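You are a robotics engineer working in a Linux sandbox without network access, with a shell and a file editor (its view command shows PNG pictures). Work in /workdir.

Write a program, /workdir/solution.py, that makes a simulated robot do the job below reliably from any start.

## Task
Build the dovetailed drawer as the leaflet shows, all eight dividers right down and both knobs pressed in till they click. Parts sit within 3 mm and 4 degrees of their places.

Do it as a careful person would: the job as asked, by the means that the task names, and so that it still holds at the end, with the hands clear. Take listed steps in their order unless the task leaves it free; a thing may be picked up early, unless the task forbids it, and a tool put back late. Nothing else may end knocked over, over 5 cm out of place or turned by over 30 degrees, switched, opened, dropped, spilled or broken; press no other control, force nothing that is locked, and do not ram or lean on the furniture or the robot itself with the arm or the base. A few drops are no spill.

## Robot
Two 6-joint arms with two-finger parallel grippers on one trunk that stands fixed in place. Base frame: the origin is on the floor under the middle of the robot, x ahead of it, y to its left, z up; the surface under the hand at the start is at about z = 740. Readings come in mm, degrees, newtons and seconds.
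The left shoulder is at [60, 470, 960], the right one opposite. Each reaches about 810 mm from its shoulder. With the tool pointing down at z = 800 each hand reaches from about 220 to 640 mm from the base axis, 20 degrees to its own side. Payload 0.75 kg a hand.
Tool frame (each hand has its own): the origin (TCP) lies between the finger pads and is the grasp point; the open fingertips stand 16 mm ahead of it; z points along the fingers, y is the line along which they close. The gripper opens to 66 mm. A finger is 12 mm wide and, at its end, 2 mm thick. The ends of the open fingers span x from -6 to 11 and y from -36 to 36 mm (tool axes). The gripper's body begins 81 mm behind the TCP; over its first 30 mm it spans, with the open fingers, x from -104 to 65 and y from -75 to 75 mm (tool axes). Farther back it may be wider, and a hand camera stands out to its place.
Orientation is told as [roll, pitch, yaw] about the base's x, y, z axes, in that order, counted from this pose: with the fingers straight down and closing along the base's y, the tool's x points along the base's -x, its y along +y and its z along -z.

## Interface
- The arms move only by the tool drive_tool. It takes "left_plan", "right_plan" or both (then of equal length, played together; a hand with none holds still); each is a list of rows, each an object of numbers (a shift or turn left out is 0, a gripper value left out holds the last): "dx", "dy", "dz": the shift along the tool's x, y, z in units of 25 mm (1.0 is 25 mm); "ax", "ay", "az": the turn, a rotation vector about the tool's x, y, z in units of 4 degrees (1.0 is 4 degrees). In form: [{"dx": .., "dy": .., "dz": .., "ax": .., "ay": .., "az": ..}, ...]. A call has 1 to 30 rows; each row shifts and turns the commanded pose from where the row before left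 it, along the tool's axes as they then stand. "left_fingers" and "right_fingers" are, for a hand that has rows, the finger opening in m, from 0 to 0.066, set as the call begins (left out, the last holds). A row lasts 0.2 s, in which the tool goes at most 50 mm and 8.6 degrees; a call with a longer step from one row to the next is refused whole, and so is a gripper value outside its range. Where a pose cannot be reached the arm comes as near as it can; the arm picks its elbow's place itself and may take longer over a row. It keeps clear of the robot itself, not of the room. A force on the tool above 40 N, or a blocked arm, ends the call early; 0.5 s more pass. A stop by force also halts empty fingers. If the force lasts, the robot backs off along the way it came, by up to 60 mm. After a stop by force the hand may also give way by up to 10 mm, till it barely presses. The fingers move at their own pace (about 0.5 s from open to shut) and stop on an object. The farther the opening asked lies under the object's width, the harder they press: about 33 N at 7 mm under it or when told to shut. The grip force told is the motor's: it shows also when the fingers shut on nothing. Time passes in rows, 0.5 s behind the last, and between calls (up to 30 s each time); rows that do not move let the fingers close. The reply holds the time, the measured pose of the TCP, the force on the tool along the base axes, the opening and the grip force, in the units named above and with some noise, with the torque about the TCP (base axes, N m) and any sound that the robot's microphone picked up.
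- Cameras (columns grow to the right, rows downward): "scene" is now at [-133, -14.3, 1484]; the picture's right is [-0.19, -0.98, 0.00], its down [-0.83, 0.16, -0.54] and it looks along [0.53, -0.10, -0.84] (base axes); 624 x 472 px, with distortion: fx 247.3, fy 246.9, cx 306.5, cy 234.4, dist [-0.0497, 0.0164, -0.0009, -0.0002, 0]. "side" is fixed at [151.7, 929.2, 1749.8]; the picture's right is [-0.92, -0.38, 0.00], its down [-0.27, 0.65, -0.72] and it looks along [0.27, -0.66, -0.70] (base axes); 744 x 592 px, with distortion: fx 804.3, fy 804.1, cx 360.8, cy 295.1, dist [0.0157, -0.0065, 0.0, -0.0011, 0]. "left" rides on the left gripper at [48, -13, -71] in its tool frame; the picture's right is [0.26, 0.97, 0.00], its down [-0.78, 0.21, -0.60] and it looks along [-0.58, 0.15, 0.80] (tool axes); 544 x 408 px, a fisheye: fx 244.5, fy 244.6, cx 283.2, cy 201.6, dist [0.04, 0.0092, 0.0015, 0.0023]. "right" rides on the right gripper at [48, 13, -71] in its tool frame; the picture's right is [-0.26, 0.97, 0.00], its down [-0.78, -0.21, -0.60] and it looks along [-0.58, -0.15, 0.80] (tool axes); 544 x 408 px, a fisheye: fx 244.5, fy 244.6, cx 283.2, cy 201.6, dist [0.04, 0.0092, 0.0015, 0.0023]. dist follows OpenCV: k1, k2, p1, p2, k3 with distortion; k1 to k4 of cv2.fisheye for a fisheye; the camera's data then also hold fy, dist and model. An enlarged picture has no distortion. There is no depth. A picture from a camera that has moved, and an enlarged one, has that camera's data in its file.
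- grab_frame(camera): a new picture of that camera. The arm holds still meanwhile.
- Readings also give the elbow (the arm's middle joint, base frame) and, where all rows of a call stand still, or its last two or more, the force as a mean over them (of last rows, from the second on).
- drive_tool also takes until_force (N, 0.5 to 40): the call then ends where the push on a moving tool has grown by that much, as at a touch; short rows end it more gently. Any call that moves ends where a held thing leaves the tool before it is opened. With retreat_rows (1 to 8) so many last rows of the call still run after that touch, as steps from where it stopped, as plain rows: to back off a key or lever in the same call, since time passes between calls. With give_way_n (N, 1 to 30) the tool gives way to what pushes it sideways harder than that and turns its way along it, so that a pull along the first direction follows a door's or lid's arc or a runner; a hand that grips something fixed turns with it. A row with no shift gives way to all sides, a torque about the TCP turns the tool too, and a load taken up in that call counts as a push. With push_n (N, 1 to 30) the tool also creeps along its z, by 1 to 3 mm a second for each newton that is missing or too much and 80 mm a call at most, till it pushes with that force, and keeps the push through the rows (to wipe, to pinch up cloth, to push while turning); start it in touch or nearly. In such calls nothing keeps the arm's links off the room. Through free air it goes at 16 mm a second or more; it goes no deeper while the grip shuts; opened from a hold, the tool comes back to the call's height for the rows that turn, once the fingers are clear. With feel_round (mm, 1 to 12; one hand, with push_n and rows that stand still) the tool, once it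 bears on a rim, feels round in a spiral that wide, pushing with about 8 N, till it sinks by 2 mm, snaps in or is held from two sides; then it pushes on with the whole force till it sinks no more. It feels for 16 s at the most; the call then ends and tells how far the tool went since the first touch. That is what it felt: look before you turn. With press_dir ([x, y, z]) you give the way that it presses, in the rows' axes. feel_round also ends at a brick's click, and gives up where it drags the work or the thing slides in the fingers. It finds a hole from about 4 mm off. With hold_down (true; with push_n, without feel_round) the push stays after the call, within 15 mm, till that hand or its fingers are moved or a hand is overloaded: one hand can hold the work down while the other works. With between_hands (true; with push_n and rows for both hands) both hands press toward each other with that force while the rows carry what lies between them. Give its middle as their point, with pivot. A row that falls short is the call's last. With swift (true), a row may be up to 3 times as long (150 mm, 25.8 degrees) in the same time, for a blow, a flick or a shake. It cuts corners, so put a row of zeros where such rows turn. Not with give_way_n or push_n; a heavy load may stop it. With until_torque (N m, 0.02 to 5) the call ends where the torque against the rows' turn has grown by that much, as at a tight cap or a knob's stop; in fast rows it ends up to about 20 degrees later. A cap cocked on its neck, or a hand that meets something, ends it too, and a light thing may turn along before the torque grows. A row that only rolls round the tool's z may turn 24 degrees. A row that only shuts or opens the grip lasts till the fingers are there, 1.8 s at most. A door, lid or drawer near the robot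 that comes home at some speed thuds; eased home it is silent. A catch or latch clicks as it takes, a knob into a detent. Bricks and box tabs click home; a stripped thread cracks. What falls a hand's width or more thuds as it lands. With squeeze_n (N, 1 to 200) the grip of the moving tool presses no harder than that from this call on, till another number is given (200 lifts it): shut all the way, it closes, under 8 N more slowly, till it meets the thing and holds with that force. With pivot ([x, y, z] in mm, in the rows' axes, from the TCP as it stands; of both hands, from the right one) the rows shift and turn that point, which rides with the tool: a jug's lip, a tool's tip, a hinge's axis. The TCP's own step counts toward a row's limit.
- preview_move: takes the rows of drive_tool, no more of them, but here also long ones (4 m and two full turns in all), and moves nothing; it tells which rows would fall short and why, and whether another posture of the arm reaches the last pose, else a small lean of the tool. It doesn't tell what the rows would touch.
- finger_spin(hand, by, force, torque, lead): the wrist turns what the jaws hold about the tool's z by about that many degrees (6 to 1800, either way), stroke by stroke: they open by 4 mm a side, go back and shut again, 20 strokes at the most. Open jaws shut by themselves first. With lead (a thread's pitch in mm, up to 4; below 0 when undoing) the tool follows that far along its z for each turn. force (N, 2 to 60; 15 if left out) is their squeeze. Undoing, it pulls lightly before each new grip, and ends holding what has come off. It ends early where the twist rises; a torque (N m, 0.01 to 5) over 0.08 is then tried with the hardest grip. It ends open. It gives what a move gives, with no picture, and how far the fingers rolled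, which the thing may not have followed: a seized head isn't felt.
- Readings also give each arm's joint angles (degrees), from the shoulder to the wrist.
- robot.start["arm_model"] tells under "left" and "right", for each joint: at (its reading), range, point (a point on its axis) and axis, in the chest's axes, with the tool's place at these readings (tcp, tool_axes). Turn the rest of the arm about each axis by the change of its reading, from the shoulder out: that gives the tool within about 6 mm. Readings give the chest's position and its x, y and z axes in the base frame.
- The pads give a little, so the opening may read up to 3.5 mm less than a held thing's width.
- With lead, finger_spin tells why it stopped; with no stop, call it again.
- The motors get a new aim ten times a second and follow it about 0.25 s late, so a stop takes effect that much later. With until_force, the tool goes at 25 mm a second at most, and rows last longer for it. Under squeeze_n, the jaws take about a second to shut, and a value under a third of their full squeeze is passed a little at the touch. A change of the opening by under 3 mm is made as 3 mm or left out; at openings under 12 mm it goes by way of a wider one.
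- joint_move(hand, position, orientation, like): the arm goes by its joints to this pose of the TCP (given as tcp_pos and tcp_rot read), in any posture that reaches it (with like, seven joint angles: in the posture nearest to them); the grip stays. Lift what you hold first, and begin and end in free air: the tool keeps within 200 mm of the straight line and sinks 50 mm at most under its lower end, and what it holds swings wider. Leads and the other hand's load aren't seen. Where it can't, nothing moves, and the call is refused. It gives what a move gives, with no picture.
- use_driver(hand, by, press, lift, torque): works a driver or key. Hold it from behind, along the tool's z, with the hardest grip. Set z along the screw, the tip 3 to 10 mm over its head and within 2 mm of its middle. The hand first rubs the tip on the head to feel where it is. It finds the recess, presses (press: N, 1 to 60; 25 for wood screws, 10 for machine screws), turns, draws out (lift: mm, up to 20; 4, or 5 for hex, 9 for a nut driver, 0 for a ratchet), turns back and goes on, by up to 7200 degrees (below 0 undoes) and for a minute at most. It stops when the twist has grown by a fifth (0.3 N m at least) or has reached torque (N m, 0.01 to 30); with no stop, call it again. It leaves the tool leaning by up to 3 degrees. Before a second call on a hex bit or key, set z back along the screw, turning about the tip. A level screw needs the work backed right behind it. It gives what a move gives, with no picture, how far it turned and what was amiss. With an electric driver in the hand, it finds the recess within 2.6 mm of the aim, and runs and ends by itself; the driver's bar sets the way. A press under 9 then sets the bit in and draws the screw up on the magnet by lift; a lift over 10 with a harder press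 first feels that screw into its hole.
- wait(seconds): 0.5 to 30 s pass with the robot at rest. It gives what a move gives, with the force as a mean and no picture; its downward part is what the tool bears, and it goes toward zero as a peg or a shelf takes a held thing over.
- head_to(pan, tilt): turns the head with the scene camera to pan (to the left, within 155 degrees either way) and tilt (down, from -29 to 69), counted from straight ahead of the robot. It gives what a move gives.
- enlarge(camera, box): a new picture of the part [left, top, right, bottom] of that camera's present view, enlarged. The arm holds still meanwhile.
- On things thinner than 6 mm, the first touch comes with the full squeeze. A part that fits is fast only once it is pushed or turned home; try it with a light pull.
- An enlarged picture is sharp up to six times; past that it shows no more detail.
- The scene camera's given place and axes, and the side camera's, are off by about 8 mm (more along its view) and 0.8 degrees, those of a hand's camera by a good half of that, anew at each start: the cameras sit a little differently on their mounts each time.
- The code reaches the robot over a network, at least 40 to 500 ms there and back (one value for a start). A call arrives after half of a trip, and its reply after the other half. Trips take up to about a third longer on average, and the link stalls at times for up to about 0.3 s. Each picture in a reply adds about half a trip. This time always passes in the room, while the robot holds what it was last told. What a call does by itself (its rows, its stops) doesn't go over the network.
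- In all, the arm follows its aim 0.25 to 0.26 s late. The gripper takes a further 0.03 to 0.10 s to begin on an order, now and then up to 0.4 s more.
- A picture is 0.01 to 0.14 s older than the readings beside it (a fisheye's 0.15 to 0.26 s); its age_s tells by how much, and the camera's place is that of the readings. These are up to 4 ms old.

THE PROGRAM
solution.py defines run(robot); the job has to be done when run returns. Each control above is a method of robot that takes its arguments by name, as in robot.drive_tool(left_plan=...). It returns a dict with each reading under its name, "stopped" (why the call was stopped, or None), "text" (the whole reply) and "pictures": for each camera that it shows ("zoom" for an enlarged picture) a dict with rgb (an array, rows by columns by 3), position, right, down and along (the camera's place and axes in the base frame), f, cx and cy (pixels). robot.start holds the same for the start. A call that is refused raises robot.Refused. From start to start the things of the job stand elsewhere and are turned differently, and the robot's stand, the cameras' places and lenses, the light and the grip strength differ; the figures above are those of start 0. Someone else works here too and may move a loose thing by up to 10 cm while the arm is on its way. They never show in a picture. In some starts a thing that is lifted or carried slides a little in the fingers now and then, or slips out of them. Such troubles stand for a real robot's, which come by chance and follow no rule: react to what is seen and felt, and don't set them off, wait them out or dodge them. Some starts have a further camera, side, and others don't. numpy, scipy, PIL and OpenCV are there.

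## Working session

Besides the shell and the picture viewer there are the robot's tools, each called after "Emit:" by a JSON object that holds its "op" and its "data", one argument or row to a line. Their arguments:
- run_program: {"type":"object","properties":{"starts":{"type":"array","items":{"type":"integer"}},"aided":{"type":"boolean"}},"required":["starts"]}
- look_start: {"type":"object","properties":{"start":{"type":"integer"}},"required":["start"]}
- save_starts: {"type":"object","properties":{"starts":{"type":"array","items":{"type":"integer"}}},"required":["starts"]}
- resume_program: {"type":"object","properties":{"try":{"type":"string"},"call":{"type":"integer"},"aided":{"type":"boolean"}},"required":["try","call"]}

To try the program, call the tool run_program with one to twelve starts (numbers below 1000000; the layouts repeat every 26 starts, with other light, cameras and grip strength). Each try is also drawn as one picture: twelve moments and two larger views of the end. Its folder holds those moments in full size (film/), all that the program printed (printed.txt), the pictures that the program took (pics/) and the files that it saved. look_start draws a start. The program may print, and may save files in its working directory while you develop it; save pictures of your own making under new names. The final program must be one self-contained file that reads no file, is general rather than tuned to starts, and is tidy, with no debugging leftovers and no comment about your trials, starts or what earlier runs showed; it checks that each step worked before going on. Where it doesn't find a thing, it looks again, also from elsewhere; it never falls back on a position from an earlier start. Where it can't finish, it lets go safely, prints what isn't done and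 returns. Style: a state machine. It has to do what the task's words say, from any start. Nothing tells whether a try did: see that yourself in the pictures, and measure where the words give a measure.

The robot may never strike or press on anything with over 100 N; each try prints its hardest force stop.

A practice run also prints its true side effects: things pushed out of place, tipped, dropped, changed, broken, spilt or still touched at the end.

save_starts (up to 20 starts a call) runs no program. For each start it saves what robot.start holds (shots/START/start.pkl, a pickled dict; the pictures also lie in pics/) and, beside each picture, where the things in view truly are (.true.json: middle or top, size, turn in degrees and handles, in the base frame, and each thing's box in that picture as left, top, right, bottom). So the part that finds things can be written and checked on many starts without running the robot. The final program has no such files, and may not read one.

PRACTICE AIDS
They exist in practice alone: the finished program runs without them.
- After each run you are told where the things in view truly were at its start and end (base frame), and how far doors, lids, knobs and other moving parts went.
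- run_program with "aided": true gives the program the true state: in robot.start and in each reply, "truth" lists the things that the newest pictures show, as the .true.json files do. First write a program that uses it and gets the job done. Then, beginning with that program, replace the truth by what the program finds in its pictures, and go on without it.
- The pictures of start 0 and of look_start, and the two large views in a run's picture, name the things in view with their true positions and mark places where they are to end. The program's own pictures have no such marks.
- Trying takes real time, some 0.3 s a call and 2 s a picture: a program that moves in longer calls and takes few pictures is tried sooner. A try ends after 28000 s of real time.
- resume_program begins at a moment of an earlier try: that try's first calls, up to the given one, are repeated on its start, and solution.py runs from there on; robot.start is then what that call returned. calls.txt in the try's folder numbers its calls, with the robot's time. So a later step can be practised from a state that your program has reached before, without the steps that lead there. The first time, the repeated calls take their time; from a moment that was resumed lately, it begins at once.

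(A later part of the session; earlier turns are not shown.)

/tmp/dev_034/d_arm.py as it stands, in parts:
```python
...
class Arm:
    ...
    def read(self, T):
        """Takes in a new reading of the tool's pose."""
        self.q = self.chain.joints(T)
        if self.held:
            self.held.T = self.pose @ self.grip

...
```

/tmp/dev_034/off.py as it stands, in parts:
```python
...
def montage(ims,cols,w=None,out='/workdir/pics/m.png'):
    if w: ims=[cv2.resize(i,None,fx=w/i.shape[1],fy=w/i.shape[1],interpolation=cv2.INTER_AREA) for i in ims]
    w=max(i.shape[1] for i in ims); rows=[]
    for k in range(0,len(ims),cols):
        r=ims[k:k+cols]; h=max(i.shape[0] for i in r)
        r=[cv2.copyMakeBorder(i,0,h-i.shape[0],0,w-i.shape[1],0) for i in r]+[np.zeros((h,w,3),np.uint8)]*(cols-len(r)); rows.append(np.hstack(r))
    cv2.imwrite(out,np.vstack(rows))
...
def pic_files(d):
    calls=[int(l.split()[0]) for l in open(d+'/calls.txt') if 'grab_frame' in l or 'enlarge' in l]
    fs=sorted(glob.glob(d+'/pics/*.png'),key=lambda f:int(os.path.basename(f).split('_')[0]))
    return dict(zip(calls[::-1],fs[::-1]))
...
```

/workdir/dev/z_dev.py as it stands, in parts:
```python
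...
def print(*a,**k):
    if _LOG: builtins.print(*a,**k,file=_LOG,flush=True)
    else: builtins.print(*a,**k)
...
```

```bash
cd /workdir; cat dev/g_drag.py dev/h_grasp.py dev/z_dev.py dev/off.py; cat /tmp/x.py; cat dev/sum.sh dev/pr.sh dev/rs.sh dev/mk.sh
```

```text
# ---------------------------------------------------------------- sliding the bottom to the work place

def spots(xs, ys, step=30):
    """Points over a rectangle, as complex numbers."""
    x, y = (np.linspace(a, b, int((b - a) / step) + 2) for a, b in (xs, ys))
    return (x[:, None] + 1j * y).ravel()


class Room:
    """The free room round places on the table, which are given as complex numbers."""

    LOW, SIZE = np.array([100, -700]), (450, 700)

    def __init__(self, bodies):
        taken = TopView.filled([body.corners() for body in bodies], self.LOW, self.SIZE)
        free, inside = (cv2.distanceTransform(cells, cv2.DIST_L2, 3) for cells in (1 - taken, taken))
        self.map = (free - inside) * TopView.CELL

    def lack(self, places, wanted):
        i, j = (((v - low) / TopView.CELL).astype(int).clip(0, size - 1)
                for v, low, size in zip((places.real, places.imag), self.LOW, self.SIZE))
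        return np.maximum(wanted - self.map[i, j], 0)


class Sliding:
    """The bottom is too wide to grip. A fingertip presses on it and drags it, and the rest trails behind."""

    TOUCHES = np.array([0, 100, -100, 100 + 60j, 100 - 60j, -100 + 60j, -100 - 60j])
    TRAIL = np.array([1e6, 450, 450, 350, 350, 350, 350])
    RIM = np.array([p for p in spots((-120, 120), (-75, 75), 20) if abs(p.real) > 119 or abs(p.imag) > 74])
    WITH_SIDES = spots((-140, 140), (-84, 84), 14)
    WITH_BOARDS = np.r_[spots((-140, 140), (-95, 95)), spots((-85, 85), (-145, -95))]

    def __init__(self, bench):
        loose = [body for body in bench.bodies if body is not bench.bottom]
        self.room, self.later_room = Room(loose), Room([body for body in loose if body.kind != "side"])
        self.shoulders = np.array([complex(*arm.chain.shoulder[:2]) for arm in bench.rig.arms])
        self.place, self.yaw = complex(*bench.bottom.T[:2, 3]), yaw_of(bench.bottom.T)

    def site_cost(self, place, yaw):
        """Low where both arms reach all of the drawer, with its face to the right and room round it."""
        yaw = wrap(yaw, np.pi)
        cost = (((place.real - 383) / 12) ** 2 + ((378 - place.real).clip(0) / 5) ** 2 + ((place.imag + 15) / 45) ** 2
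                + (yaw / (6 * DEG)) ** 2)
        for room, shape in ((self.room, self.WITH_SIDES), (self.later_room, self.WITH_BOARDS)):
            cost = cost + (room.lack(place[:, None] + np.exp(1j * yaw)[:, None] * shape, 16).max(1) / 4) ** 2
        return cost

    def outcome(self, touches, shifts):
        """The cost of each row of drags, and the bottom's place and yaw after the first of them."""
        count = len(touches)
        place, yaw, cost, first = np.full(count, self.place), np.full(count, self.yaw), np.zeros(count), None
        least = self.room.lack(self.place + np.exp(1j * self.yaw) * self.RIM, 16)
        shares = np.linspace(0, 1, 7)
        for touch, shift in zip(touches.T, shifts.T):
            lever = self.TOUCHES[touch] * np.exp(1j * yaw)
            fingers = (place + lever)[:, None] + shift[:, None] * shares
            angle = np.angle((lever + 1e-6) * np.conj(shift))[:, None]
            turned = 2 * np.arctan(np.tan(angle / 2) * np.exp(-np.outer(abs(shift) / self.TRAIL[touch], shares))) - angle
            places, yaws = fingers - lever[:, None] * np.exp(1j * turned), yaw[:, None] + turned
            rims = places[..., None] + np.exp(1j * yaws)[..., None] * self.RIM
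            crowding = (self.room.lack(rims, 16) - least).max((1, 2)).clip(0) + (215 - rims.real.min((1, 2))).clip(0) / 3
            reach = abs(fingers[:, :, None] - self.shoulders).max(1).min(1)
            strain = (reach - 630).clip(0) / 10 + self.room.lack(fingers, 45).max(1) / 3
            cost += (crowding / 3) ** 2 + (strain ** 2 + 1 + abs(shift) / 150) * (abs(shift) > 1)
            place, yaw = places[:, -1], yaws[:, -1]
            first = first or (place, yaw)
        return cost + self.site_cost(place, yaw), first

    def plan(self):
        """The next drag (from, to, and the pose to be expected), or None if the bottom lies well."""
        dice, count = np.random.default_rng(0), 1200
        touches = dice.integers(len(self.TOUCHES), size=(count, 3))
        used = np.arange(3) <= dice.integers(3, size=(count, 1))
        shifts = dice.normal(size=(count, 3, 2)) @ (70, 70j) * used
        for spread in np.geomspace(50, 4, 16):
            best = np.argsort(self.outcome(touches, shifts)[0] + dice.uniform(0, spread / 5, count))[np.arange(count) % 150]
            touches, shifts = touches[best], shifts[best]
            shifts[150:] += dice.normal(size=(count - 150, 3, 2)) @ (spread, spread * 1j) * (shifts[150:] != 0) / 2
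        costs, (places, yaws) = self.outcome(touches, shifts)
        k = np.argmin(costs)
        self.cost, self.best = self.site_cost(np.array([self.place]), np.array([self.yaw]))[0], costs[k]
        if self.cost < costs[k] + 1.5:
            return None
        start = self.place + self.TOUCHES[touches[k, 0]] * np.exp(1j * self.yaw)
        ends = [np.array([p.real, p.imag, TABLE + FLOOR]) for p in (start, start + shifts[k, 0])]
        return *ends, flat(places[k].real, places[k].imag, TABLE, yaws[k])


# ---------------------------------------------------------------- grasps

def clearance(T, openings, points):
    """The room between the gripper at this pose and these points, for each opening."""
    local = carry(inverse(T), points)
    local = local[np.linalg.norm(local + 50 * EZ, axis=1) < 140]
    if not len(local):
        return np.full(len(openings), 50.0)
    palm = min(PALM.depth(local).min(), carry(T, np.vstack(PALM.corners))[:, 2].min() - TABLE) - 4
    local[:, 1] = abs(local[:, 1])
    return np.array([min(palm, FINGERS[1].depth(local - EY * opening / 2).min()) for opening in openings])


def edge_points(bodies):
    deck = np.array([(178, y, 832) for y in range(-600, 600, 4)])
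    return np.vstack([deck] + [carry(body.T, body.solid.point[::2]) for body in bodies])


def leanings(point, roll_deg=0, aside=0):
    """Tool poses that put the fingertips on a point from above, leaning along x by different angles.

    With aside it is the tip of the open finger toward -y, and with roll the tool also points toward +y."""
    return [pose(point, turn(EX * roll_deg * DEG) @ turn(EY * tilt * DEG) @ turn(EZ * yaw) @ DOWN)
            @ pose((-2.5, aside * np.cos(yaw), -TIP)) for tilt in range(-55, 56, 5) for yaw in (0, np.pi)]


class Grasp:
    """A hold on a part that serves both where the part stands and at its seat."""

    # The height of the fingertips in the part's frame, and their places along it, between grooves and notches.
    PLACES = dict(side=(WALL - 24, (-19.5, 19.5)), back=(WALL - 26, (-19.7, 19.7, -59, 59)),
                  face=(WALL - 26, (-19.7, 19.7, -59, 59)), long=(DIVIDER - 17, (-19.7, 19.7)),
                  short=(DIVIDER - 14, (-19.5, 19.5, -16, 16, -23, 23)), knob=(-3.5, (-19,)))
    MARGINS = np.array([11, 9, 7, 5, 3.5])
    HOPELESS = 80

    def __init__(self, arm, hold, flip, cost):
        self.arm, self.hold, self.flip, self.cost = arm, hold, flip, cost
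        self.opening = self.release = None

    @staticmethod
    def holds(kind):
        """Tool poses in the part's frame, each with its cost."""
        height, offsets = Grasp.PLACES[kind]
        holds = [(hold, 16 * (1 + hold[2, 2]) + (offset / 30) ** 2) for offset in offsets for hold in leanings((offset, 0, height))]
        if kind == "knob":
            # The lower corner of a leaning fingertip has to stay above the rails of the tray.
            return [(pose((6 * hold[0, 2], 0, 5 * abs(hold[0, 2]))) @ hold, cost) for hold, cost in holds]
        return holds

    @classmethod
    def plan(cls, arms, part, seat, bodies):
        flips = [np.eye(4)] + [flat(0, 0, 0, np.pi)] * (part.kind in ("long", "short"))
        grasps = []
        for arm in arms:
            for hold, cost in cls.holds(part.kind):
                cost += arm.strain(lifted(part.T @ hold, 50))
                if cost < 60:
                    grasps += [cls(arm, hold, flip, cost + arm.strain(lifted(seat @ flip @ hold, 65))) for flip in flips]
        points, best = edge_points([body for body in bodies if body is not part]), cls(None, None, None, cls.HOPELESS)
        openings = THICKNESS[part.kind] + 2 * cls.MARGINS
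        for grasp in sorted(grasps, key=lambda grasp: grasp.cost):
            if grasp.cost > best.cost:
                break
            rooms = [np.minimum(cls.MARGINS, clearance(T @ grasp.hold, openings, points)) for T in (part.T, seat @ grasp.flip)]
            grasp.opening, grasp.release = (openings[np.argmax(room)] for room in rooms)
            grasp.cost += sum((max(0, 7 - room.max()) / 1.5) ** 2 for room in rooms)
            best = min(best, grasp, key=lambda grasp: grasp.cost)
        return best

# ================================================================ dev harness
import pickle,time,io,os,traceback
np.set_printoptions(precision=1,suppress=True,linewidth=200,floatmode='fixed',sign=' ')
D6=np.array([1,1,1,1/DEG,1/DEG,1/DEG])
class Proxy:
    def __init__(s,robot,n): s.r,s.n,s.start,s.Refused=robot,n,robot.start,robot.Refused
    def __getattr__(s,k):
        f=getattr(s.r,k)
        def g(**a):
            s.n+=1; r=f(**a)
            if r.get('stopped'): print('   STOP',s.n,r['stopped'])
            for key in r:
                if key not in s.r.start and key not in ('stopped','text','pictures','truth') and 'mean' not in key and 'allow a turn' not in key and k not in ('grab_frame','enlarge'): print('   NOTE',s.n,key,str(r[key])[:200])
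            return r
        return g
import builtins
_LOG=open('log.txt','w') if __name__!='__main__' and 'load' not in globals() else None
def print(*a,**k):
    if _LOG: builtins.print(*a,**k,file=_LOG,flush=True)
    else: builtins.print(*a,**k)
def _shared():
    d={('solid',k):v for k,v in SOLIDS.items()}
    d.update({('cls',k):v for k,v in globals().items() if isinstance(v,type) and v.__module__==__name__})
    d.update({('f',k):v for k,v in FINGERS.items()}); d.update({('palm',0):PALM,('link',0):LINK,('deck',0):DECK})
    return d
def dump(state,robot,name):
    ids={id(v):k for k,v in _shared().items()}; ids[id(robot)]=('robot',0)
    class P(pickle.Pickler):
        def persistent_id(s,o):
            if isinstance(o,np.ndarray) and o.ndim==3 and o.size>1e5: return ('big',0)
            return ids.get(id(o))
    with open(name,'wb') as f: P(f).dump(state)
def undump(f,robot):
    d=_shared(); d['robot',0]=robot; d['big',0]=None
    class U(pickle.Unpickler):
        def persistent_load(s,k): return d[tuple(k)]
    return U(f).load()
def draw(view,fit):
    im=np.clip(view.rgb,0,255).astype(np.uint8)[:,:,::-1].copy()
    for e in fit.edges:
        if e.view is view:
            for (u,v),s in zip(view.pixels(e.points()),e.support()):
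                cv2.circle(im,(int(u*16),int(v*16)),12,(0,255,0) if s>.5 else (255,255,0) if s>.2 else (0,0,255),-1,cv2.LINE_AA,4)
    return im
CUR={}
def status():
    b=CUR.get('b'); o=''
    try:
        if b.arm and b.arm.held: o=' off '+str(b.offset()*D6)
    except Exception: pass
    return o
_look=Bench.look
def look(self,arm,*a,**k):
    T0,G0,t=arm.pose,arm.grip,time.time(); n=self.rig.robot.n
    if DUMP_LOOKS: dump((self,arm,a,k),self.rig.robot,f'lk_{n:04d}.pkl')
    try: fit=_look(self,arm,*a,**k)
    except Trouble as e: print('  look',n,'FAILED',e,getattr(self,'missed',0)); raise
    part=CUR['b'].jobs[0].part if CUR['b'].jobs else None
    print('  look',n,'corr',twist(T0,arm.pose)*D6,'sup',' '.join('%.2f'%fit.support(view=v)[0] for v in fit.views),*(['part %.2f/%d'%fit.support([part]),'pl %.2f'%fit.placed([part]),'foc %.2f'%fit.placed([b for b in (a[0] if a else ()) if b is not arm.held])] if part else []),*(['grip',twist(np.eye(4),arm.grip@inverse(G0))*D6] if arm.held else []),status(),'%.0fs'%(time.time()-t))
    with open('groups.txt','a') as f: f.write(repr((n,[(g[0].kind,round(float(fit.support(g)[0]),2),fit.support(g)[1]) for g in self.groups if fit.support(g)[1]]))+'\n')
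    ims=[draw(v,fit) for v in fit.views]; h=ims[0].shape[0]
    cv2.imwrite(f'L_{n:04d}.jpg',np.hstack([cv2.resize(i,(i.shape[1]*h//i.shape[0],h),interpolation=cv2.INTER_AREA) for i in ims]),[1,88])
    return fit
Bench.look=look
_mend=Builder.mend_for
def mend_for(self,*a):
    m=_mend(self,*a); print('checked',self.job.name,self.offset()*D6,self.end_heights(),'slack %.1f'%self.bench.slack() if self.job.kind=='face' else '','->',m and m.__name__); return m
Builder.mend_for=mend_for
_follow=Arm.follow
def follow(self,path,*a,**k):
    q0=self.q
    try: _follow(self,path,*a,**k)
    finally:
        with open('moves.txt','a') as f: f.write(repr((self.rig.robot.n,self.hand,k.get('learning',.3)>0,self.held.kind if self.held else '',[np.round(v/DEG,3).tolist() for v in (q0,path[-1],self.q,self.chain.joints(self.aim),self.heading*DEG)]))+'\n')
        if VERBOSE: print('  move',self.rig.robot.n,self.hand[0],len(path),'miss',twist(self.calibration.tool(path[-1]),self.pose)*D6,'F',np.round(self.rig.reply[self.hand+'_contact_force']),'w',self.opening,status())
Arm.follow=follow
VERBOSE=True; DUMP_LOOKS=True; RESUME=None; STOP=lambda b,state:False; PATCH=lambda b,state:state
def run(robot):
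    t=time.time()
    if RESUME:
        robot=Proxy(robot,RESUME[1]); state=undump(io.BytesIO(RESUME[0]),robot); b=state.__self__
        CUR["b"]=b; state=PATCH(b,state)
    else:
        robot=Proxy(robot,0); b=Builder(robot); state=b.begin
    CUR['b']=b
    while state and not STOP(b,state):
        dump(state,robot,f'ck_{robot.n:04d}_{state.__name__}.pkl')
        print(f'[{robot.n}] {state.__name__}',b.jobs[0].name if b.jobs else '','t=%.0f real=%.0f'%(b.rig.reply['t'],time.time()-t))
        if state.__name__=='reach':
            g=b.job.grasp; print('  grasp',g.arm.hand,'tilt %.0f at %.0f open %.0f/%.0f cost %.1f'%(np.arcsin(g.hold[0,2])/DEG,carry(g.hold,(2.5,0,TIP))[0],g.opening,g.release,g.cost))
        try: state=b.step(state) if hasattr(b,'step') else state()
        except Exception:
            print(traceback.format_exc()[-900:]); builtins.print(traceback.format_exc()[-400:]); break
    print('END real %.0f'%(time.time()-t)); builtins.print('END real %.0f left %d'%(time.time()-t,len(b.jobs)),[(j.name,j.troubles) for j in b.done+b.jobs if j.troubles])
import pickle,json,glob,time,sys,os
for _f in sorted(glob.glob('/workdir/dev/[a-y]_*.py')): exec(compile(open(_f).read(),_f,'exec'))
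np.set_printoptions(precision=2,suppress=True,linewidth=200,floatmode='fixed',sign=' ')
def load(path):
    p=pickle.load(open(path+'.pkl','rb')) if os.path.exists(path+'.pkl') else json.load(open(path+'.json'))
    p['rgb']=cv2.imread(path+'.png')[:,:,::-1].copy(); return p
def start(n): return pickle.load(open(f'/workdir/shots/{n%26}/start.pkl','rb'))
def truth_things(n):
    th={}
    for f in glob.glob(f'/workdir/shots/{n%26}/pics/*.true.json'):
        for t in json.load(open(f))['things']: th[(t['name'],tuple(t['centre']))]=t
    return list(th.values())
def truth_bodies(n):
    out=[];L=[];S=[];K=[]
    for t in truth_things(n):
        x,y,_=t['centre'];a=t['yaw']*DEG;nm=t['name']
        if 'bottom' in nm: out.append(Body('bottom',flat(x,y,740,a)))
        elif 'side' in nm: out.append(Body('side',flat(x,y,740,a-np.pi/2)))
        elif 'back' in nm: out.append(Body('back',flat(x,y,740,a)))
        elif 'face' in nm: out.append(Body('face',flat(x,y,740,a)))
        elif 'long' in nm: L.append((x,y,a))
        elif 'short' in nm: S.append((x,y,a))
        elif 'knob' in nm: K.append((x,y,a))
    for G,h,k,n_ in((L,'long_holder','long',3),(S,'short_holder','short',5)):
        G=np.array(G); c=G.mean(0); d=G[np.argmax(G[:,1])]-G[np.argmin(G[:,1])]; a=np.arctan2(-d[0],d[1])
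        H=flat(c[0],c[1],740,a); out.append(Body(h,H))
        out+=[Body(k,H@pose((0,(i-(n_-1)/2)*35,8))) for i in range(n_)]
    c=np.mean(K,0); H=flat(c[0],c[1],740,c[2]+np.pi/2); out.append(Body('tray',H))
    out+=[Body('knob',H@pose((7.8,s*30,20))) for s in(-1,1)]
    return out
def draw(view,fit=None,bodies=None,scale=1,crop=None):
    im=np.clip(view.rgb,0,255).astype(np.uint8)[:,:,::-1].copy()
    if scale!=1: im=cv2.resize(im,None,fx=scale,fy=scale,interpolation=cv2.INTER_CUBIC)
    if fit is not None: es=[e for e in fit.edges if e.view is view]
    else:
        es=[e for e in(Edges(view,b,bodies,4) for b in bodies) if len(e)]
        for e in es: e.search(4)
    for e in es:
        uv=(view.pixels(e.points())+.5)*scale-.5
        for (u,v),s in zip(uv,e.support()):
            cv2.circle(im,(int(u*16),int(v*16)),14,(0,255,0) if s>.5 else (255,255,0) if s>.2 else (0,0,255),-1,cv2.LINE_AA,4)
    return im
def montage(ims,cols,w=None,out='/workdir/pics/m.png'):
    if w: ims=[cv2.resize(i,None,fx=w/i.shape[1],fy=w/i.shape[1],interpolation=cv2.INTER_AREA) for i in ims]
    w=max(i.shape[1] for i in ims); rows=[]
    for k in range(0,len(ims),cols):
        r=ims[k:k+cols]; h=max(i.shape[0] for i in r)
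        r=[cv2.copyMakeBorder(i,0,h-i.shape[0],0,w-i.shape[1],0) for i in r]+[np.zeros((h,w,3),np.uint8)]*(cols-len(r)); rows.append(np.hstack(r))
    cv2.imwrite(out,np.vstack(rows))
def plot(series,size=(460,330),title=''):
    im=np.full((size[1],size[0],3),255,np.uint8); P=np.vstack([np.c_[x,y] for x,y,*_ in series]); lo,hi=P.min(0),P.max(0); hi=hi+1e-9
    f=lambda x,y:np.c_[40+(np.array(x)-lo[0])/(hi[0]-lo[0])*(size[0]-50),size[1]-25-(np.array(y)-lo[1])/(hi[1]-lo[1])*(size[1]-45)].astype(np.int32)
    for (x,y,*o),c in zip(series,[(200,0,0),(0,0,220),(0,150,0),(0,140,200),(150,0,150),(90,90,90)]*5):
        p=f(x,y)
        if not o: cv2.polylines(im,[p],False,c,1,cv2.LINE_AA)
        for q in p: cv2.circle(im,tuple(map(int,q)),2,c,-1)
    for t,at in((title,(60,14)),('%.2f'%lo[0],(35,size[1]-6)),('%.2f'%hi[0],(size[0]-50,size[1]-6)),('%.2f'%lo[1],(0,size[1]-25)),('%.2f'%hi[1],(0,25))): cv2.putText(im,t,at,0,.42,(0,0,0),1)
    return im
_draw=draw
exec(open('/workdir/dev/z_dev.py').read().split('CUR={}')[0]); draw=_draw
np.set_printoptions(precision=2,suppress=True,linewidth=200,floatmode='fixed',sign=' ')
def pic_files(d):
    calls=[int(l.split()[0]) for l in open(d+'/calls.txt') if 'grab_frame' in l or 'enlarge' in l]
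    fs=sorted(glob.glob(d+'/pics/*.png'),key=lambda f:int(os.path.basename(f).split('_')[0]))
    return dict(zip(calls[::-1],fs[::-1]))
class Replay:
    """serves the pictures of a run from call n+1 on"""
    def __init__(s,d,n): s.d,s.n=d,n
    def pic(s):
        s.n+=1; f=pic_files(s.d)[s.n]; p=load(f[:-4]); p['position']=p.get('position'); return {'pictures':{f[:-4].split('_')[-1]:p}}
    def grab_frame(s,camera): return s.pic()
    def enlarge(s,camera,box): return s.pic()
def look_at(d,n):
    r=Replay(d,n); bench,arm,a,k=undump(open(f'{d}/lk_{n:04d}.pkl','rb'),r); return bench,arm,a,k
def checkpoint(f):
    return undump(open(f,'rb'),Replay(os.path.dirname(f),int(os.path.basename(f).split('_')[1])))
STOP=lambda b,s: b.rig.robot.n>1100 or sum(j.troubles for j in b.done+b.jobs)>7 or max(j.troubles for j in b.done+b.jobs)>3
#!/bin/bash
# sum.sh NNN : troubles, mends and notes of a run
for d in /workdir/runs/$1_start*; do echo "== $(basename $d) $(tail -1 $d/log.txt | cut -c1-80) slides=$(grep -c '\] slide_side' $d/log.txt) second=$(grep -c '\] catch_second' $d/log.txt)"; grep -n "^the \|^knob\|^long\|^short\|Error\|Not done\|Not sure\|FAILED\|-> press\|-> retake\|NOTE.*\(thud\|slip\)" $d/log.txt | grep -v "snap" | cut -c1-${2:-130} | head -${3:-10}; done
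#!/bin/bash
# pr.sh [from to] : print the newest run's log
d=$(ls -d /workdir/runs/* | tail -1); echo $d; sed -n "${1:-1},${2:-200}p" $d/log.txt | cut -c1-200
#!/bin/bash
# rs.sh checkpoint.pkl [extra python file] : builds a solution.py that resumes from the checkpoint
cd /workdir; python - "$1" > /tmp/resume.py <<'P'
import sys,base64,zlib,os
f=sys.argv[1]; n=int(os.path.basename(f).split('_')[1])
print("import base64,zlib\nRESUME=(zlib.decompress(base64.b64decode(%r)),%d)"%(base64.b64encode(zlib.compress(open(f,'rb').read())),n))
P
dev/mk.sh z_dev.py /tmp/resume.py $2
#!/bin/bash
# mk.sh [extra files] : builds solution.py
cd /workdir/dev; cat [a-y]_*.py "$@" > ../solution.py; python -m py_compile ../solution.py && wc -l ../solution.py
```

```bash
cd /workdir; dev/sum.sh 037 150 14
```

```text
== 037_start10 END real 1387 slides=1 second=0
35:the far side: the left arm was stopped: stopped in row 9 (left hand): the held thing left the tool; the commanded pose is now the measured one
307:long divider 1: one end stands on the rim
414:long divider 3: it sticks on the way down
524:checked short divider 2 [ 0.7 -0.3  1.7 -0.1  0.3 -0.0] [ 2.1  1.3]  -> press_down
== 037_start13 END real 1146 slides=0 second=0
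112:  look 122 FAILED the back is not where it should be 0.3055318831994842
113:the back: the back is not where it should be
334:long divider 2: one end stands on the rim
363:long divider 2: it sticks on the way down
428:long divider 3: it sticks on the way down
486:short divider 1: one end stands on the rim
503:short divider 1: it stands on the rim
522:short divider 1: it stands on the rim
543:short divider 1: it stands on the rim
== 037_start15 END real 914 slides=3 second=0
91:  look 103 FAILED the side is not where it should be 0.24554246743770855
92:the near side: the side is not where it should be
138:the near side: it is not at its seat
426:long divider 3: the left arm was stopped: stopped in row 12 (left hand): the held thing left the tool; the commanded pose is now the measured one
435:  look 456 FAILED the long_holder is not where it should be 0.29529603589749825
436:long divider 3: the long_holder is not where it should be
445:  look 466 FAILED the long_holder is not where it should be 0.3091360575499583
446:long divider 3: the long_holder is not where it should be
455:  look 476 FAILED the long_holder is not where it should be 0.2965521998887975
456:long divider 3: the long_holder is not where it should be
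== 037_start16 END real 707 slides=2 second=0
308:long divider 1: it sticks on the way down
339:long divider 1: it sticks on the way down
345:long divider 1: the left arm was stopped: stopped in row 6 (left hand): the force on the tool passed its limit at 40 N (the readings are from afte
351:long divider 1: the left arm was stopped: stopped in row 6 (left hand): the force on the tool passed its limit at 40 N (the readings are from afte
== 037_start17 END real 1672 slides=11 second=0
147:the near side: it is not at its seat
221:the near side: it is not at its seat
297:the near side: it is not at its seat
759:short divider 4: the right arm was stopped: stopped in row 5 (right hand): the held thing left the tool; the commanded pose is now the measured on
828:short divider 5: one end stands on the rim
== 037_start19 END real 124 slides=0 second=0
20:the far side: no hand can take it
27:the far side: no hand can take it
33:the far side: no hand can take it
39:the far side: no hand can take it
== 037_start23 END real 1437 slides=3 second=0
93:the far side: it is not at its seat
362:long divider 1: one end stands on the rim
383:long divider 1: one end stands on the rim
438:long divider 2: one end stands on the rim
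458:long divider 2: one end stands on the rim
== 037_start24 END real 542 slides=2 second=1
241:knob 2: no hand can take it
247:knob 2: no hand can take it
252:knob 2: no hand can take it
257:knob 2: no hand can take it
== 037_start25 END real 810 slides=0 second=0
285:long divider 1: one end stands on the rim
304:long divider 1: one end stands on the rim
330:long divider 1: it sticks on the way down
353:long divider 1: one end stands on the rim
== 037_start26 END real 1340 slides=4 second=0
144:the near side: it is not at its seat
221:checked the back [-1.0 -0.6  1.2 -0.0  0.5 -0.0] [ 2.3  0.2]  -> press_down
578:short divider 4: the right arm was stopped: stopped in row 7 (right hand): the held thing left the tool; the commanded pose is now the measured on
```

```bash
cd /workdir; sed -n 268,360p runs/037_start25/log.txt | cut -c1-200; ls runs/037_start25 | head -20; grep -v "^ *$" runs/037_start25/printed.txt | tail -30 | cut -c1-250
```

```text
  look 284 corr [-0.1  0.2  0.0  0.0 -0.0 -0.0] sup 0.67 part 0.52/154 pl 0.52 foc 0.60 grip [-0.3  0.1 -0.1  0.0  1.0  0.1]  off [  57.2  304.8   71.5   -1.2   -0.6 -174.1] 2s
[285] bring long divider 1 t=575 real=595
  move 287 l 42 miss [ 0.6  0.2  1.4 -0.2 -0.2  0.1] F [-3.0  8.0  2.0] w 4.8  off [ 0.8  0.1 70.6 -0.2 -0.3  0.1]
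  look 287 corr [-0.0  1.9  0.4  0.1 -0.1  0.1] sup 0.72 0.81 part 0.66/204 pl 0.53 foc 0.76 grip [-0.0 -0.0  0.1 -0.0 -0.9  0.0]  off [ 0.2  2.9 70.5 -0.1  0.6  0.3] 4s
[289] start_divider long divider 1 t=586 real=607
  move 290 l 2 miss [-0.8 -0.1  1.4 -0.2 -0.2 -0.3] F [-7.0 11.0  1.0] w 4.8  off [-2.7 -2.7 60.5 -0.7  2.2 -0.3]
  look 290 corr [ 0.2  0.5 -0.4  0.1 -0.1  0.0] sup 0.76 0.82 part 0.64/206 pl 0.55 foc 0.78 grip [ 0.0  0.0 -0.2 -0.0 -0.1 -0.0]  off [-2.6 -2.2 60.3 -0.7  2.3 -0.4] 4s
  move 293 l 6 miss [-1.1  2.1 -0.6  0.2 -0.0  0.0] F [-2.0  2.0  3.0] w 4.8  off [-1.8 -0.3 52.4 -0.4  2.4  0.0]
  move 294 l 7 miss [ 0.6  1.0 -0.5  0.1  0.2 -0.0] F [-2.0  4.0  3.0] w 4.8  off [-0.2 -1.3 52.4 -0.5  2.6 -0.0]
  move 295 l 6 miss [ 1.3  0.4  0.2  0.0 -0.0  0.1] F [-3.0  5.0  2.0] w 4.8  off [  0.6   3.0  50.3   0.6   2.4   0.1]
  move 296 l 6 miss [ 0.4  0.1 -0.1  0.2  0.5  0.2] F [-2.0  2.0  4.0] w 4.8  off [-0.5 -2.2 46.7 -0.5  2.9  0.2]
  move 297 l 6 miss [ 1.7 -3.2  2.2 -0.6  0.0  0.0] F [-4.0  6.0  2.0] w 4.8  off [ 2.7 -0.9 46.2  0.0  2.4  0.0]
  move 298 l 6 miss [ 2.5 -0.8  2.5  0.0 -0.2  0.1] F [ 1.0 -2.0  6.0] w 4.8  off [ 3.9 -3.1 43.6 -0.6  2.2  0.1]
  move 299 l 6 miss [ 1.2 -0.3  1.1 -0.0 -0.1 -0.4] F [ 2.0 -4.0  3.0] w 4.8  off [ 2.6  2.2 39.2  0.6  2.3 -0.4]
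  move 300 l 6 miss [ 1.0  0.1 -0.2  0.2  0.2  0.1] F [-1.0  3.0  3.0] w 4.8  off [ 2.0 -2.3 34.7 -0.5  2.7  0.0]
  move 301 l 6 miss [ 1.8 -1.3  0.5 -0.0 -0.1 -0.2] F [-3.0  3.0  3.0] w 4.8  off [ 3.2  1.4 32.6  0.6  2.3 -0.1]
  look 301 corr [ 0.0  1.0 -0.5  0.1 -0.0 -0.0] sup 0.74 0.83 part 0.63/204 pl 0.55 foc 0.79 grip [-1.3 -0.1  0.2 -0.1  8.4  0.4]  off [ 7.1  2.1 35.5  0.7 -6.1 -0.7] 4s
long divider 1: one end stands on the rim
[303] recover long divider 1 t=611 real=637
  move 304 l 5 miss [ 1.3 -0.8  1.2 -0.0 -0.0 -0.1] F [ 0.0  0.0 -6.0] w 4.8  off [ 8.5  1.3 82.8  0.6 -6.1 -0.8]
[305] bring long divider 1 t=616 real=641
  move 306 l 5 miss [-0.4 -1.7  0.4  0.0 -0.4 -0.1] F [-8.0 14.0 -1.0] w 4.8  off [ 0.0 -1.7 69.6  0.0 -0.4 -0.1]
  look 306 corr [ 0.1  0.5  0.1  0.1  0.0 -0.0] sup 0.70 0.82 part 0.66/226 pl 0.59 foc 0.76 grip [-0.2  0.0  0.3  0.0 -0.8 -0.1]  off [-0.7 -1.4 69.1  0.1  0.5 -0.1] 3s
[308] start_divider long divider 1 t=618 real=646
  move 309 l 2 miss [-0.3 -1.0  1.1 -0.2 -0.1 -0.1] F [-8.0 13.0  0.0] w 4.8  off [-2.2 -3.5 60.1 -0.7  2.4 -0.2]
  look 309 corr [-0.3  0.4 -0.0  0.0 -0.0  0.0] sup 0.71 0.82 part 0.63/231 pl 0.60 foc 0.76 grip [ 0.0  0.0 -0.1 -0.0 -0.0 -0.1]  off [-2.6 -3.1 60.1 -0.7  2.4 -0.1] 3s
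  move 312 l 6 miss [-0.9  2.4 -3.0  0.6  0.3 -0.1] F [-5.0  8.0  2.0] w 4.8  off [-1.9  0.2 49.9 -0.1  2.8 -0.1]
  move 313 l 7 miss [ 1.0 -0.6  0.4 -0.2 -0.1 -0.3] F [-3.0  2.0  2.0] w 4.8  off [ 0.5 -3.1 53.5 -0.8  2.3 -0.3]
  move 314 l 6 miss [ 0.5  0.7 -0.9  0.2 -0.0  0.1] F [-5.0  6.0  1.0] w 4.8  off [-0.2  3.4 49.1  0.8  2.4  0.1]
  move 315 l 6 miss [ 1.9  1.2 -0.8  0.3 -0.2  0.3] F [-0.0  2.0  3.0] w 4.8  off [ 1.3 -0.8 46.3 -0.3  2.3  0.2]
  move 316 l 6 miss [ 1.5 -3.2  2.4 -0.7  0.0  0.1] F [-9.0 13.0  0.0] w 4.8  off [ 2.5 -0.9 46.4 -0.0  2.4  0.1]
  move 317 l 6 miss [ 1.3  0.2 -0.9 -0.0 -0.1 -0.1] F [ 3.0 -6.0  5.0] w 4.8  off [ 2.5 -2.3 40.2 -0.6  2.3 -0.1]
  move 318 l 6 miss [-0.2 -0.2 -1.2 -0.4 -0.0 -0.3] F [-2.0  1.0  2.0] w 4.9  off [ 1.1  2.0 36.8  0.2  2.4 -0.3]
  move 319 l 6 miss [ 0.4  1.7  0.2  0.2 -0.3 -0.1] F [-6.0 10.0  4.0] w 4.8  off [ 1.6 -0.8 35.3 -0.4  2.2 -0.1]
  move 320 l 6 miss [-0.1 -0.2  0.9 -0.3 -0.0 -0.4] F [-6.0  7.0  2.0] w 4.9  off [ 1.2  2.1 32.9  0.3  2.4 -0.4]
  look 320 corr [-0.1  0.7  0.1  0.0  0.0 -0.0] sup 0.74 0.83 part 0.61/231 pl 0.50 foc 0.79 grip [-0.8 -0.2 -0.2 -0.1  9.0  0.5]  off [ 5.9  2.5 36.9  0.3 -6.6 -1.1] 4s
long divider 1: one end stands on the rim
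[322] recover long divider 1 t=642 real=676
  move 323 l 5 miss [ 2.5 -1.8  3.6 -0.8 -0.6 -0.0] F [ 3.0 -4.0 -5.0] w 4.8  off [ 8.9  0.4 86.5 -0.5 -7.3 -1.0]
[324] bring long divider 1 t=647 real=679
  move 325 l 6 miss [ 1.2 -1.7  0.9 -0.0 -0.1 -0.1] F [ 2.0 -4.0  3.0] w 4.8  off [ 1.3 -1.6 69.9 -0.0 -0.1 -0.1]
  look 325 corr [-0.3  0.6  0.0  0.1 -0.1  0.0] sup 0.69 0.81 part 0.61/259 pl 0.51 foc 0.76 grip [-0.6  0.2  0.2  0.1 -3.5 -0.3]  off [-1.8 -1.1 68.6  0.2  3.3  0.2] 3s
[327] start_divider long divider 1 t=649 real=685
  move 328 l 5 miss [-0.3  1.1 -0.4  0.1 -0.0 -0.1] F [ 10.0 -17.0  -2.0] w 4.8  off [ 1.6 -1.2 58.6 -0.4 -2.5 -0.1]
  look 328 corr [-0.2  0.4 -0.2  0.0 -0.0  0.1] sup 0.67 0.82 part 0.61/235 pl 0.59 foc 0.75 grip [ 0.0  0.0  0.3  0.0  0.6 -0.1]  off [ 1.7 -0.8 58.4 -0.4 -3.1  0.1] 3s
  move 331 l 6 miss [-0.7  0.8 -0.7  0.0 -0.1 -0.2] F [ 1.0 -1.0  3.0] w 4.8  off [-0.1 -1.7 52.4 -0.6 -2.6 -0.2]
  move 332 l 6 miss [-1.9 -0.3 -0.5 -0.1  0.2  0.5] F [-0.0  0.0  3.0] w 4.8  off [-1.4  2.1 49.4  0.5 -2.3  0.5]
  move 333 l 6 miss [-1.6  1.7 -4.6  0.4  0.0 -0.0] F [ 4.0 -4.0  2.0] w 4.8  off [-1.1 -0.7 42.4 -0.2 -2.4  0.0]
  move 334 l 6 miss [-1.1  1.1 -3.8  0.2  0.1  0.5] F [ 1.0 -2.0  1.0] w 4.8  off [-2.0  3.8 40.1  0.8 -2.3  0.5]
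  move 335 l 6 miss [-0.1  2.3 -3.2  0.3 -0.1 -0.2] F [ 4.0 -3.0  3.0] w 4.8  off [-1.4 -0.1 37.9 -0.4 -2.5 -0.2]
  move 336 l 6 miss [-0.8  0.5 -1.1  0.2 -0.1  0.4] F [-6.0 12.0  1.0] w 4.8  off [-2.0  3.3 37.0  0.8 -2.5  0.4]
  move 337 l 6 miss [-0.5  2.4  0.6  0.6 -0.1 -0.1] F [-0.0  3.0  6.0] w 4.8  off [-1.8  0.1 35.7 -0.0 -2.5 -0.1]
  move 338 l 6 miss [-1.0  0.1  0.9 -0.2 -0.0  0.1] F [-4.0  9.0  2.0] w 4.8  off [-2.1  2.6 33.0  0.5 -2.5  0.1]
  look 338 corr [-0.3  0.4  0.2  0.0  0.0  0.0] sup 0.67 0.83 part 0.56/232 pl 0.42 foc 0.77 grip [-0.5  0.1  0.1 -0.1  0.2 -0.2]  off [-1.2  1.9 33.2  0.5 -2.7  0.7] 4s
[340] lower_divider long divider 1 t=672 real=717
  move 341 l 4 miss [-0.6 -0.9  3.1 -0.2 -0.7  0.3] F [-10.0  14.0   3.0] w 4.8  off [-0.0 -1.0 23.3 -0.2 -0.7  0.3]
  move 342 l 3 miss [-0.3 -0.8 10.2 -0.5 -0.2  0.1] F [-4.0  7.0 15.0] w 4.8  off [-0.1 -1.2 18.3 -0.5 -0.2  0.1]
  move 343 l 1 miss [-0.3 -2.6 10.4 -0.6 -0.3  0.1] F [ 5.0 -9.0  2.0] w 4.8  off [ 0.1 -1.5 18.5 -0.6 -0.3  0.1]
  move 344 l 1 miss [ 1.0 -1.9 10.1 -0.4 -0.3 -0.2] F [-4.0 10.0 11.0] w 4.8  off [ 1.3 -3.7 18.2 -0.4 -0.3 -0.2]
  move 345 l 1 miss [-1.0 -3.3 10.2 -0.4 -0.3 -0.2] F [-8.0 11.0 10.0] w 4.8  off [ 1.4 -3.7 18.3 -0.4 -0.3 -0.2]
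  move 346 l 2 miss [ 2.3 -2.4 10.2 -1.0 -0.6  0.1] F [  8.0 -12.0   0.0] w 4.8  off [ 0.9 -2.8 18.5 -1.0 -0.7  0.1]
  move 347 l 1 miss [ 0.3 -2.2 10.1 -1.0 -0.6  0.1] F [-5.0  7.0  9.0] w 4.8  off [ 0.9 -2.8 18.4 -1.0 -0.7  0.1]
long divider 1: it sticks on the way down
[347] recover long divider 1 t=684 real=732
  move 348 l 7 miss [ 0.4  0.1  1.3 -0.1 -0.3  0.2] F [ 3.0 -4.0 -6.0] w 4.8  off [ 1.5 -2.7 71.9 -1.1 -1.0  0.3]
[349] survey long divider 1 t=687 real=735
  move 351 l 45 miss [ 0.3 -0.1  0.8  0.1 -0.3 -0.1] F [-6.0 -3.0 -6.0] w 4.8  off [ -95.9  549.3  256.2  -11.7   -2.4 -155.5]
[354] bring long divider 1 t=698 real=754
  move 356 l 45 miss [ 0.6 -0.0  0.1  0.1 -0.2  0.1] F [-10.0  15.0  -1.0] w 4.8  off [ 0.7  0.1 69.1  0.1 -0.2  0.1]
  look 356 corr [-0.3  0.7 -0.1  0.1 -0.1 -0.0] sup 0.73 0.82 part 0.62/262 pl 0.51 foc 0.77 grip [-0.9 -0.1  2.5  0.1  6.6  0.1]  off [ 3.6  1.2 69.3  0.3 -6.9 -0.2] 3s
[358] start_divider long divider 1 t=718 real=771
  move 359 l 4 miss [ 0.5 -0.3  0.1 -0.1 -0.1  0.1] F [-11.0  16.0  -1.0] w 4.8  off [ 2.6 -2.6 59.2 -0.6 -2.5  0.1]
  look 359 corr [-0.1  0.4  0.1  0.0  0.0 -0.0] sup 0.73 0.82 part 0.62/277 pl 0.57 foc 0.78 grip [ 0.0  0.0  0.0  0.0  0.4 -0.0]  off [ 2.7 -2.1 59.4 -0.5 -2.9  0.1] 4s
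  move 362 l 6 miss [-0.8  1.4 -1.4  0.2  0.3 -0.1] F [ 3.0 -4.0  3.0] w 4.8  off [-0.5 -1.0 51.5 -0.4 -2.1 -0.1]
  move 363 l 7 miss [ 0.2  1.1 -1.6  0.2 -0.0  0.0] F [-6.0 11.0  1.0] w 4.8  off [ 0.7 -1.2 51.5 -0.4 -2.4  0.0]
  move 364 l 7 miss [-0.2 -0.1  1.5 -0.2 -0.2 -0.1] F [ 2.0 -2.0  4.0] w 4.8  off [ 0.5 -2.7 54.6 -0.8 -2.6 -0.1]
  move 365 l 7 miss [-0.7  0.1  0.4  0.0  0.1 -0.0] F [-6.0 10.0  1.0] w 4.8  off [-0.2 -2.4 53.4 -0.6 -2.3 -0.0]
  move 366 l 6 miss [-1.1 -1.1  0.7 -0.3  0.0  0.2] F [ 0.0  1.0  4.0] w 4.8  off [-0.5  1.2 50.8  0.3 -2.4  0.2]
  move 367 l 6 miss [-0.3  0.5 -1.8  0.6  0.1 -0.0] F [-11.0  17.0  -0.0] w 4.8  off [ 0.2 -1.6 45.1  0.0 -2.3 -0.0]
  move 368 l 6 miss [-0.6 -0.5 -5.0  0.4  0.1  0.6] F [-2.0  5.0 -0.0] w 4.8  off [-1.4  2.5 38.9  1.0 -2.3  0.6]
  move 369 l 6 miss [ 0.1  2.0 -2.3  0.9  0.1 -0.1] F [-6.0 13.0  3.0] w 4.8  off [-1.4  0.0 38.6  0.3 -2.2 -0.1]
  move 370 l 6 miss [-0.6 -1.9 -1.4 -0.1 -0.1  0.0] F [-1.0  2.0  1.0] w 4.8  off [-1.6  0.6 36.7  0.5 -2.5  0.0]
  move 371 l 6 miss [ 0.1  1.5  1.0  0.7  0.1  0.0] F [ 3.0 -1.0  9.0] w 4.8  off [-1.3 -0.7 35.9  0.0 -2.3  0.0]
  move 372 l 6 miss [-0.7 -2.7  1.9 -0.4 -0.1 -0.0] F [ 0.0 -1.0  5.0] w 4.8  off [-1.7 -0.4 34.0  0.2 -2.5 -0.0]
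  look 372 corr [-0.4  0.8 -0.1  0.1 -0.0 -0.0] sup 0.67 0.78 part 0.60/276 pl 0.54 foc 0.73 grip [-0.4 -0.0 -0.1 -0.0  1.8  0.1]  off [-0.4 -0.1 34.8  0.3 -4.3 -0.0] 4s
long divider 1: one end stands on the rim
END real 810
L_0008.jpg
L_0010.jpg
L_0013.jpg
L_0015.jpg
L_0018.jpg
L_0028.jpg
L_0041.jpg
L_0044.jpg
L_0048.jpg
L_0052.jpg
L_0055.jpg
L_0063.jpg
L_0068.jpg
L_0075.jpg
L_0080.jpg
L_0083.jpg
L_0087.jpg
L_0089.jpg
L_0092.jpg
L_0100.jpg
END real 810 left 8 [('long divider 1', 4)]
```

```bash
cd /workdir; python - <<'E'
exec(open('dev/off.py').read())
d='runs/037_start25'
pf=pic_files(d)
ims=[cv2.imread(pf[n]) for n in (291,292,302,303,339,340)]
montage(ims,2,700)
print([i.shape for i in ims])
E
ls runs/037_start25/ | grep -v "^L_\|^ck_\|^lk_"
```

```text
[(408, 544, 3), (471, 624, 3), (408, 544, 3), (471, 624, 3), (408, 544, 3), (471, 624, 3)]
calls.txt
film
film.png
groups.txt
log.txt
moves.txt
pics
printed.txt
solution.py
```

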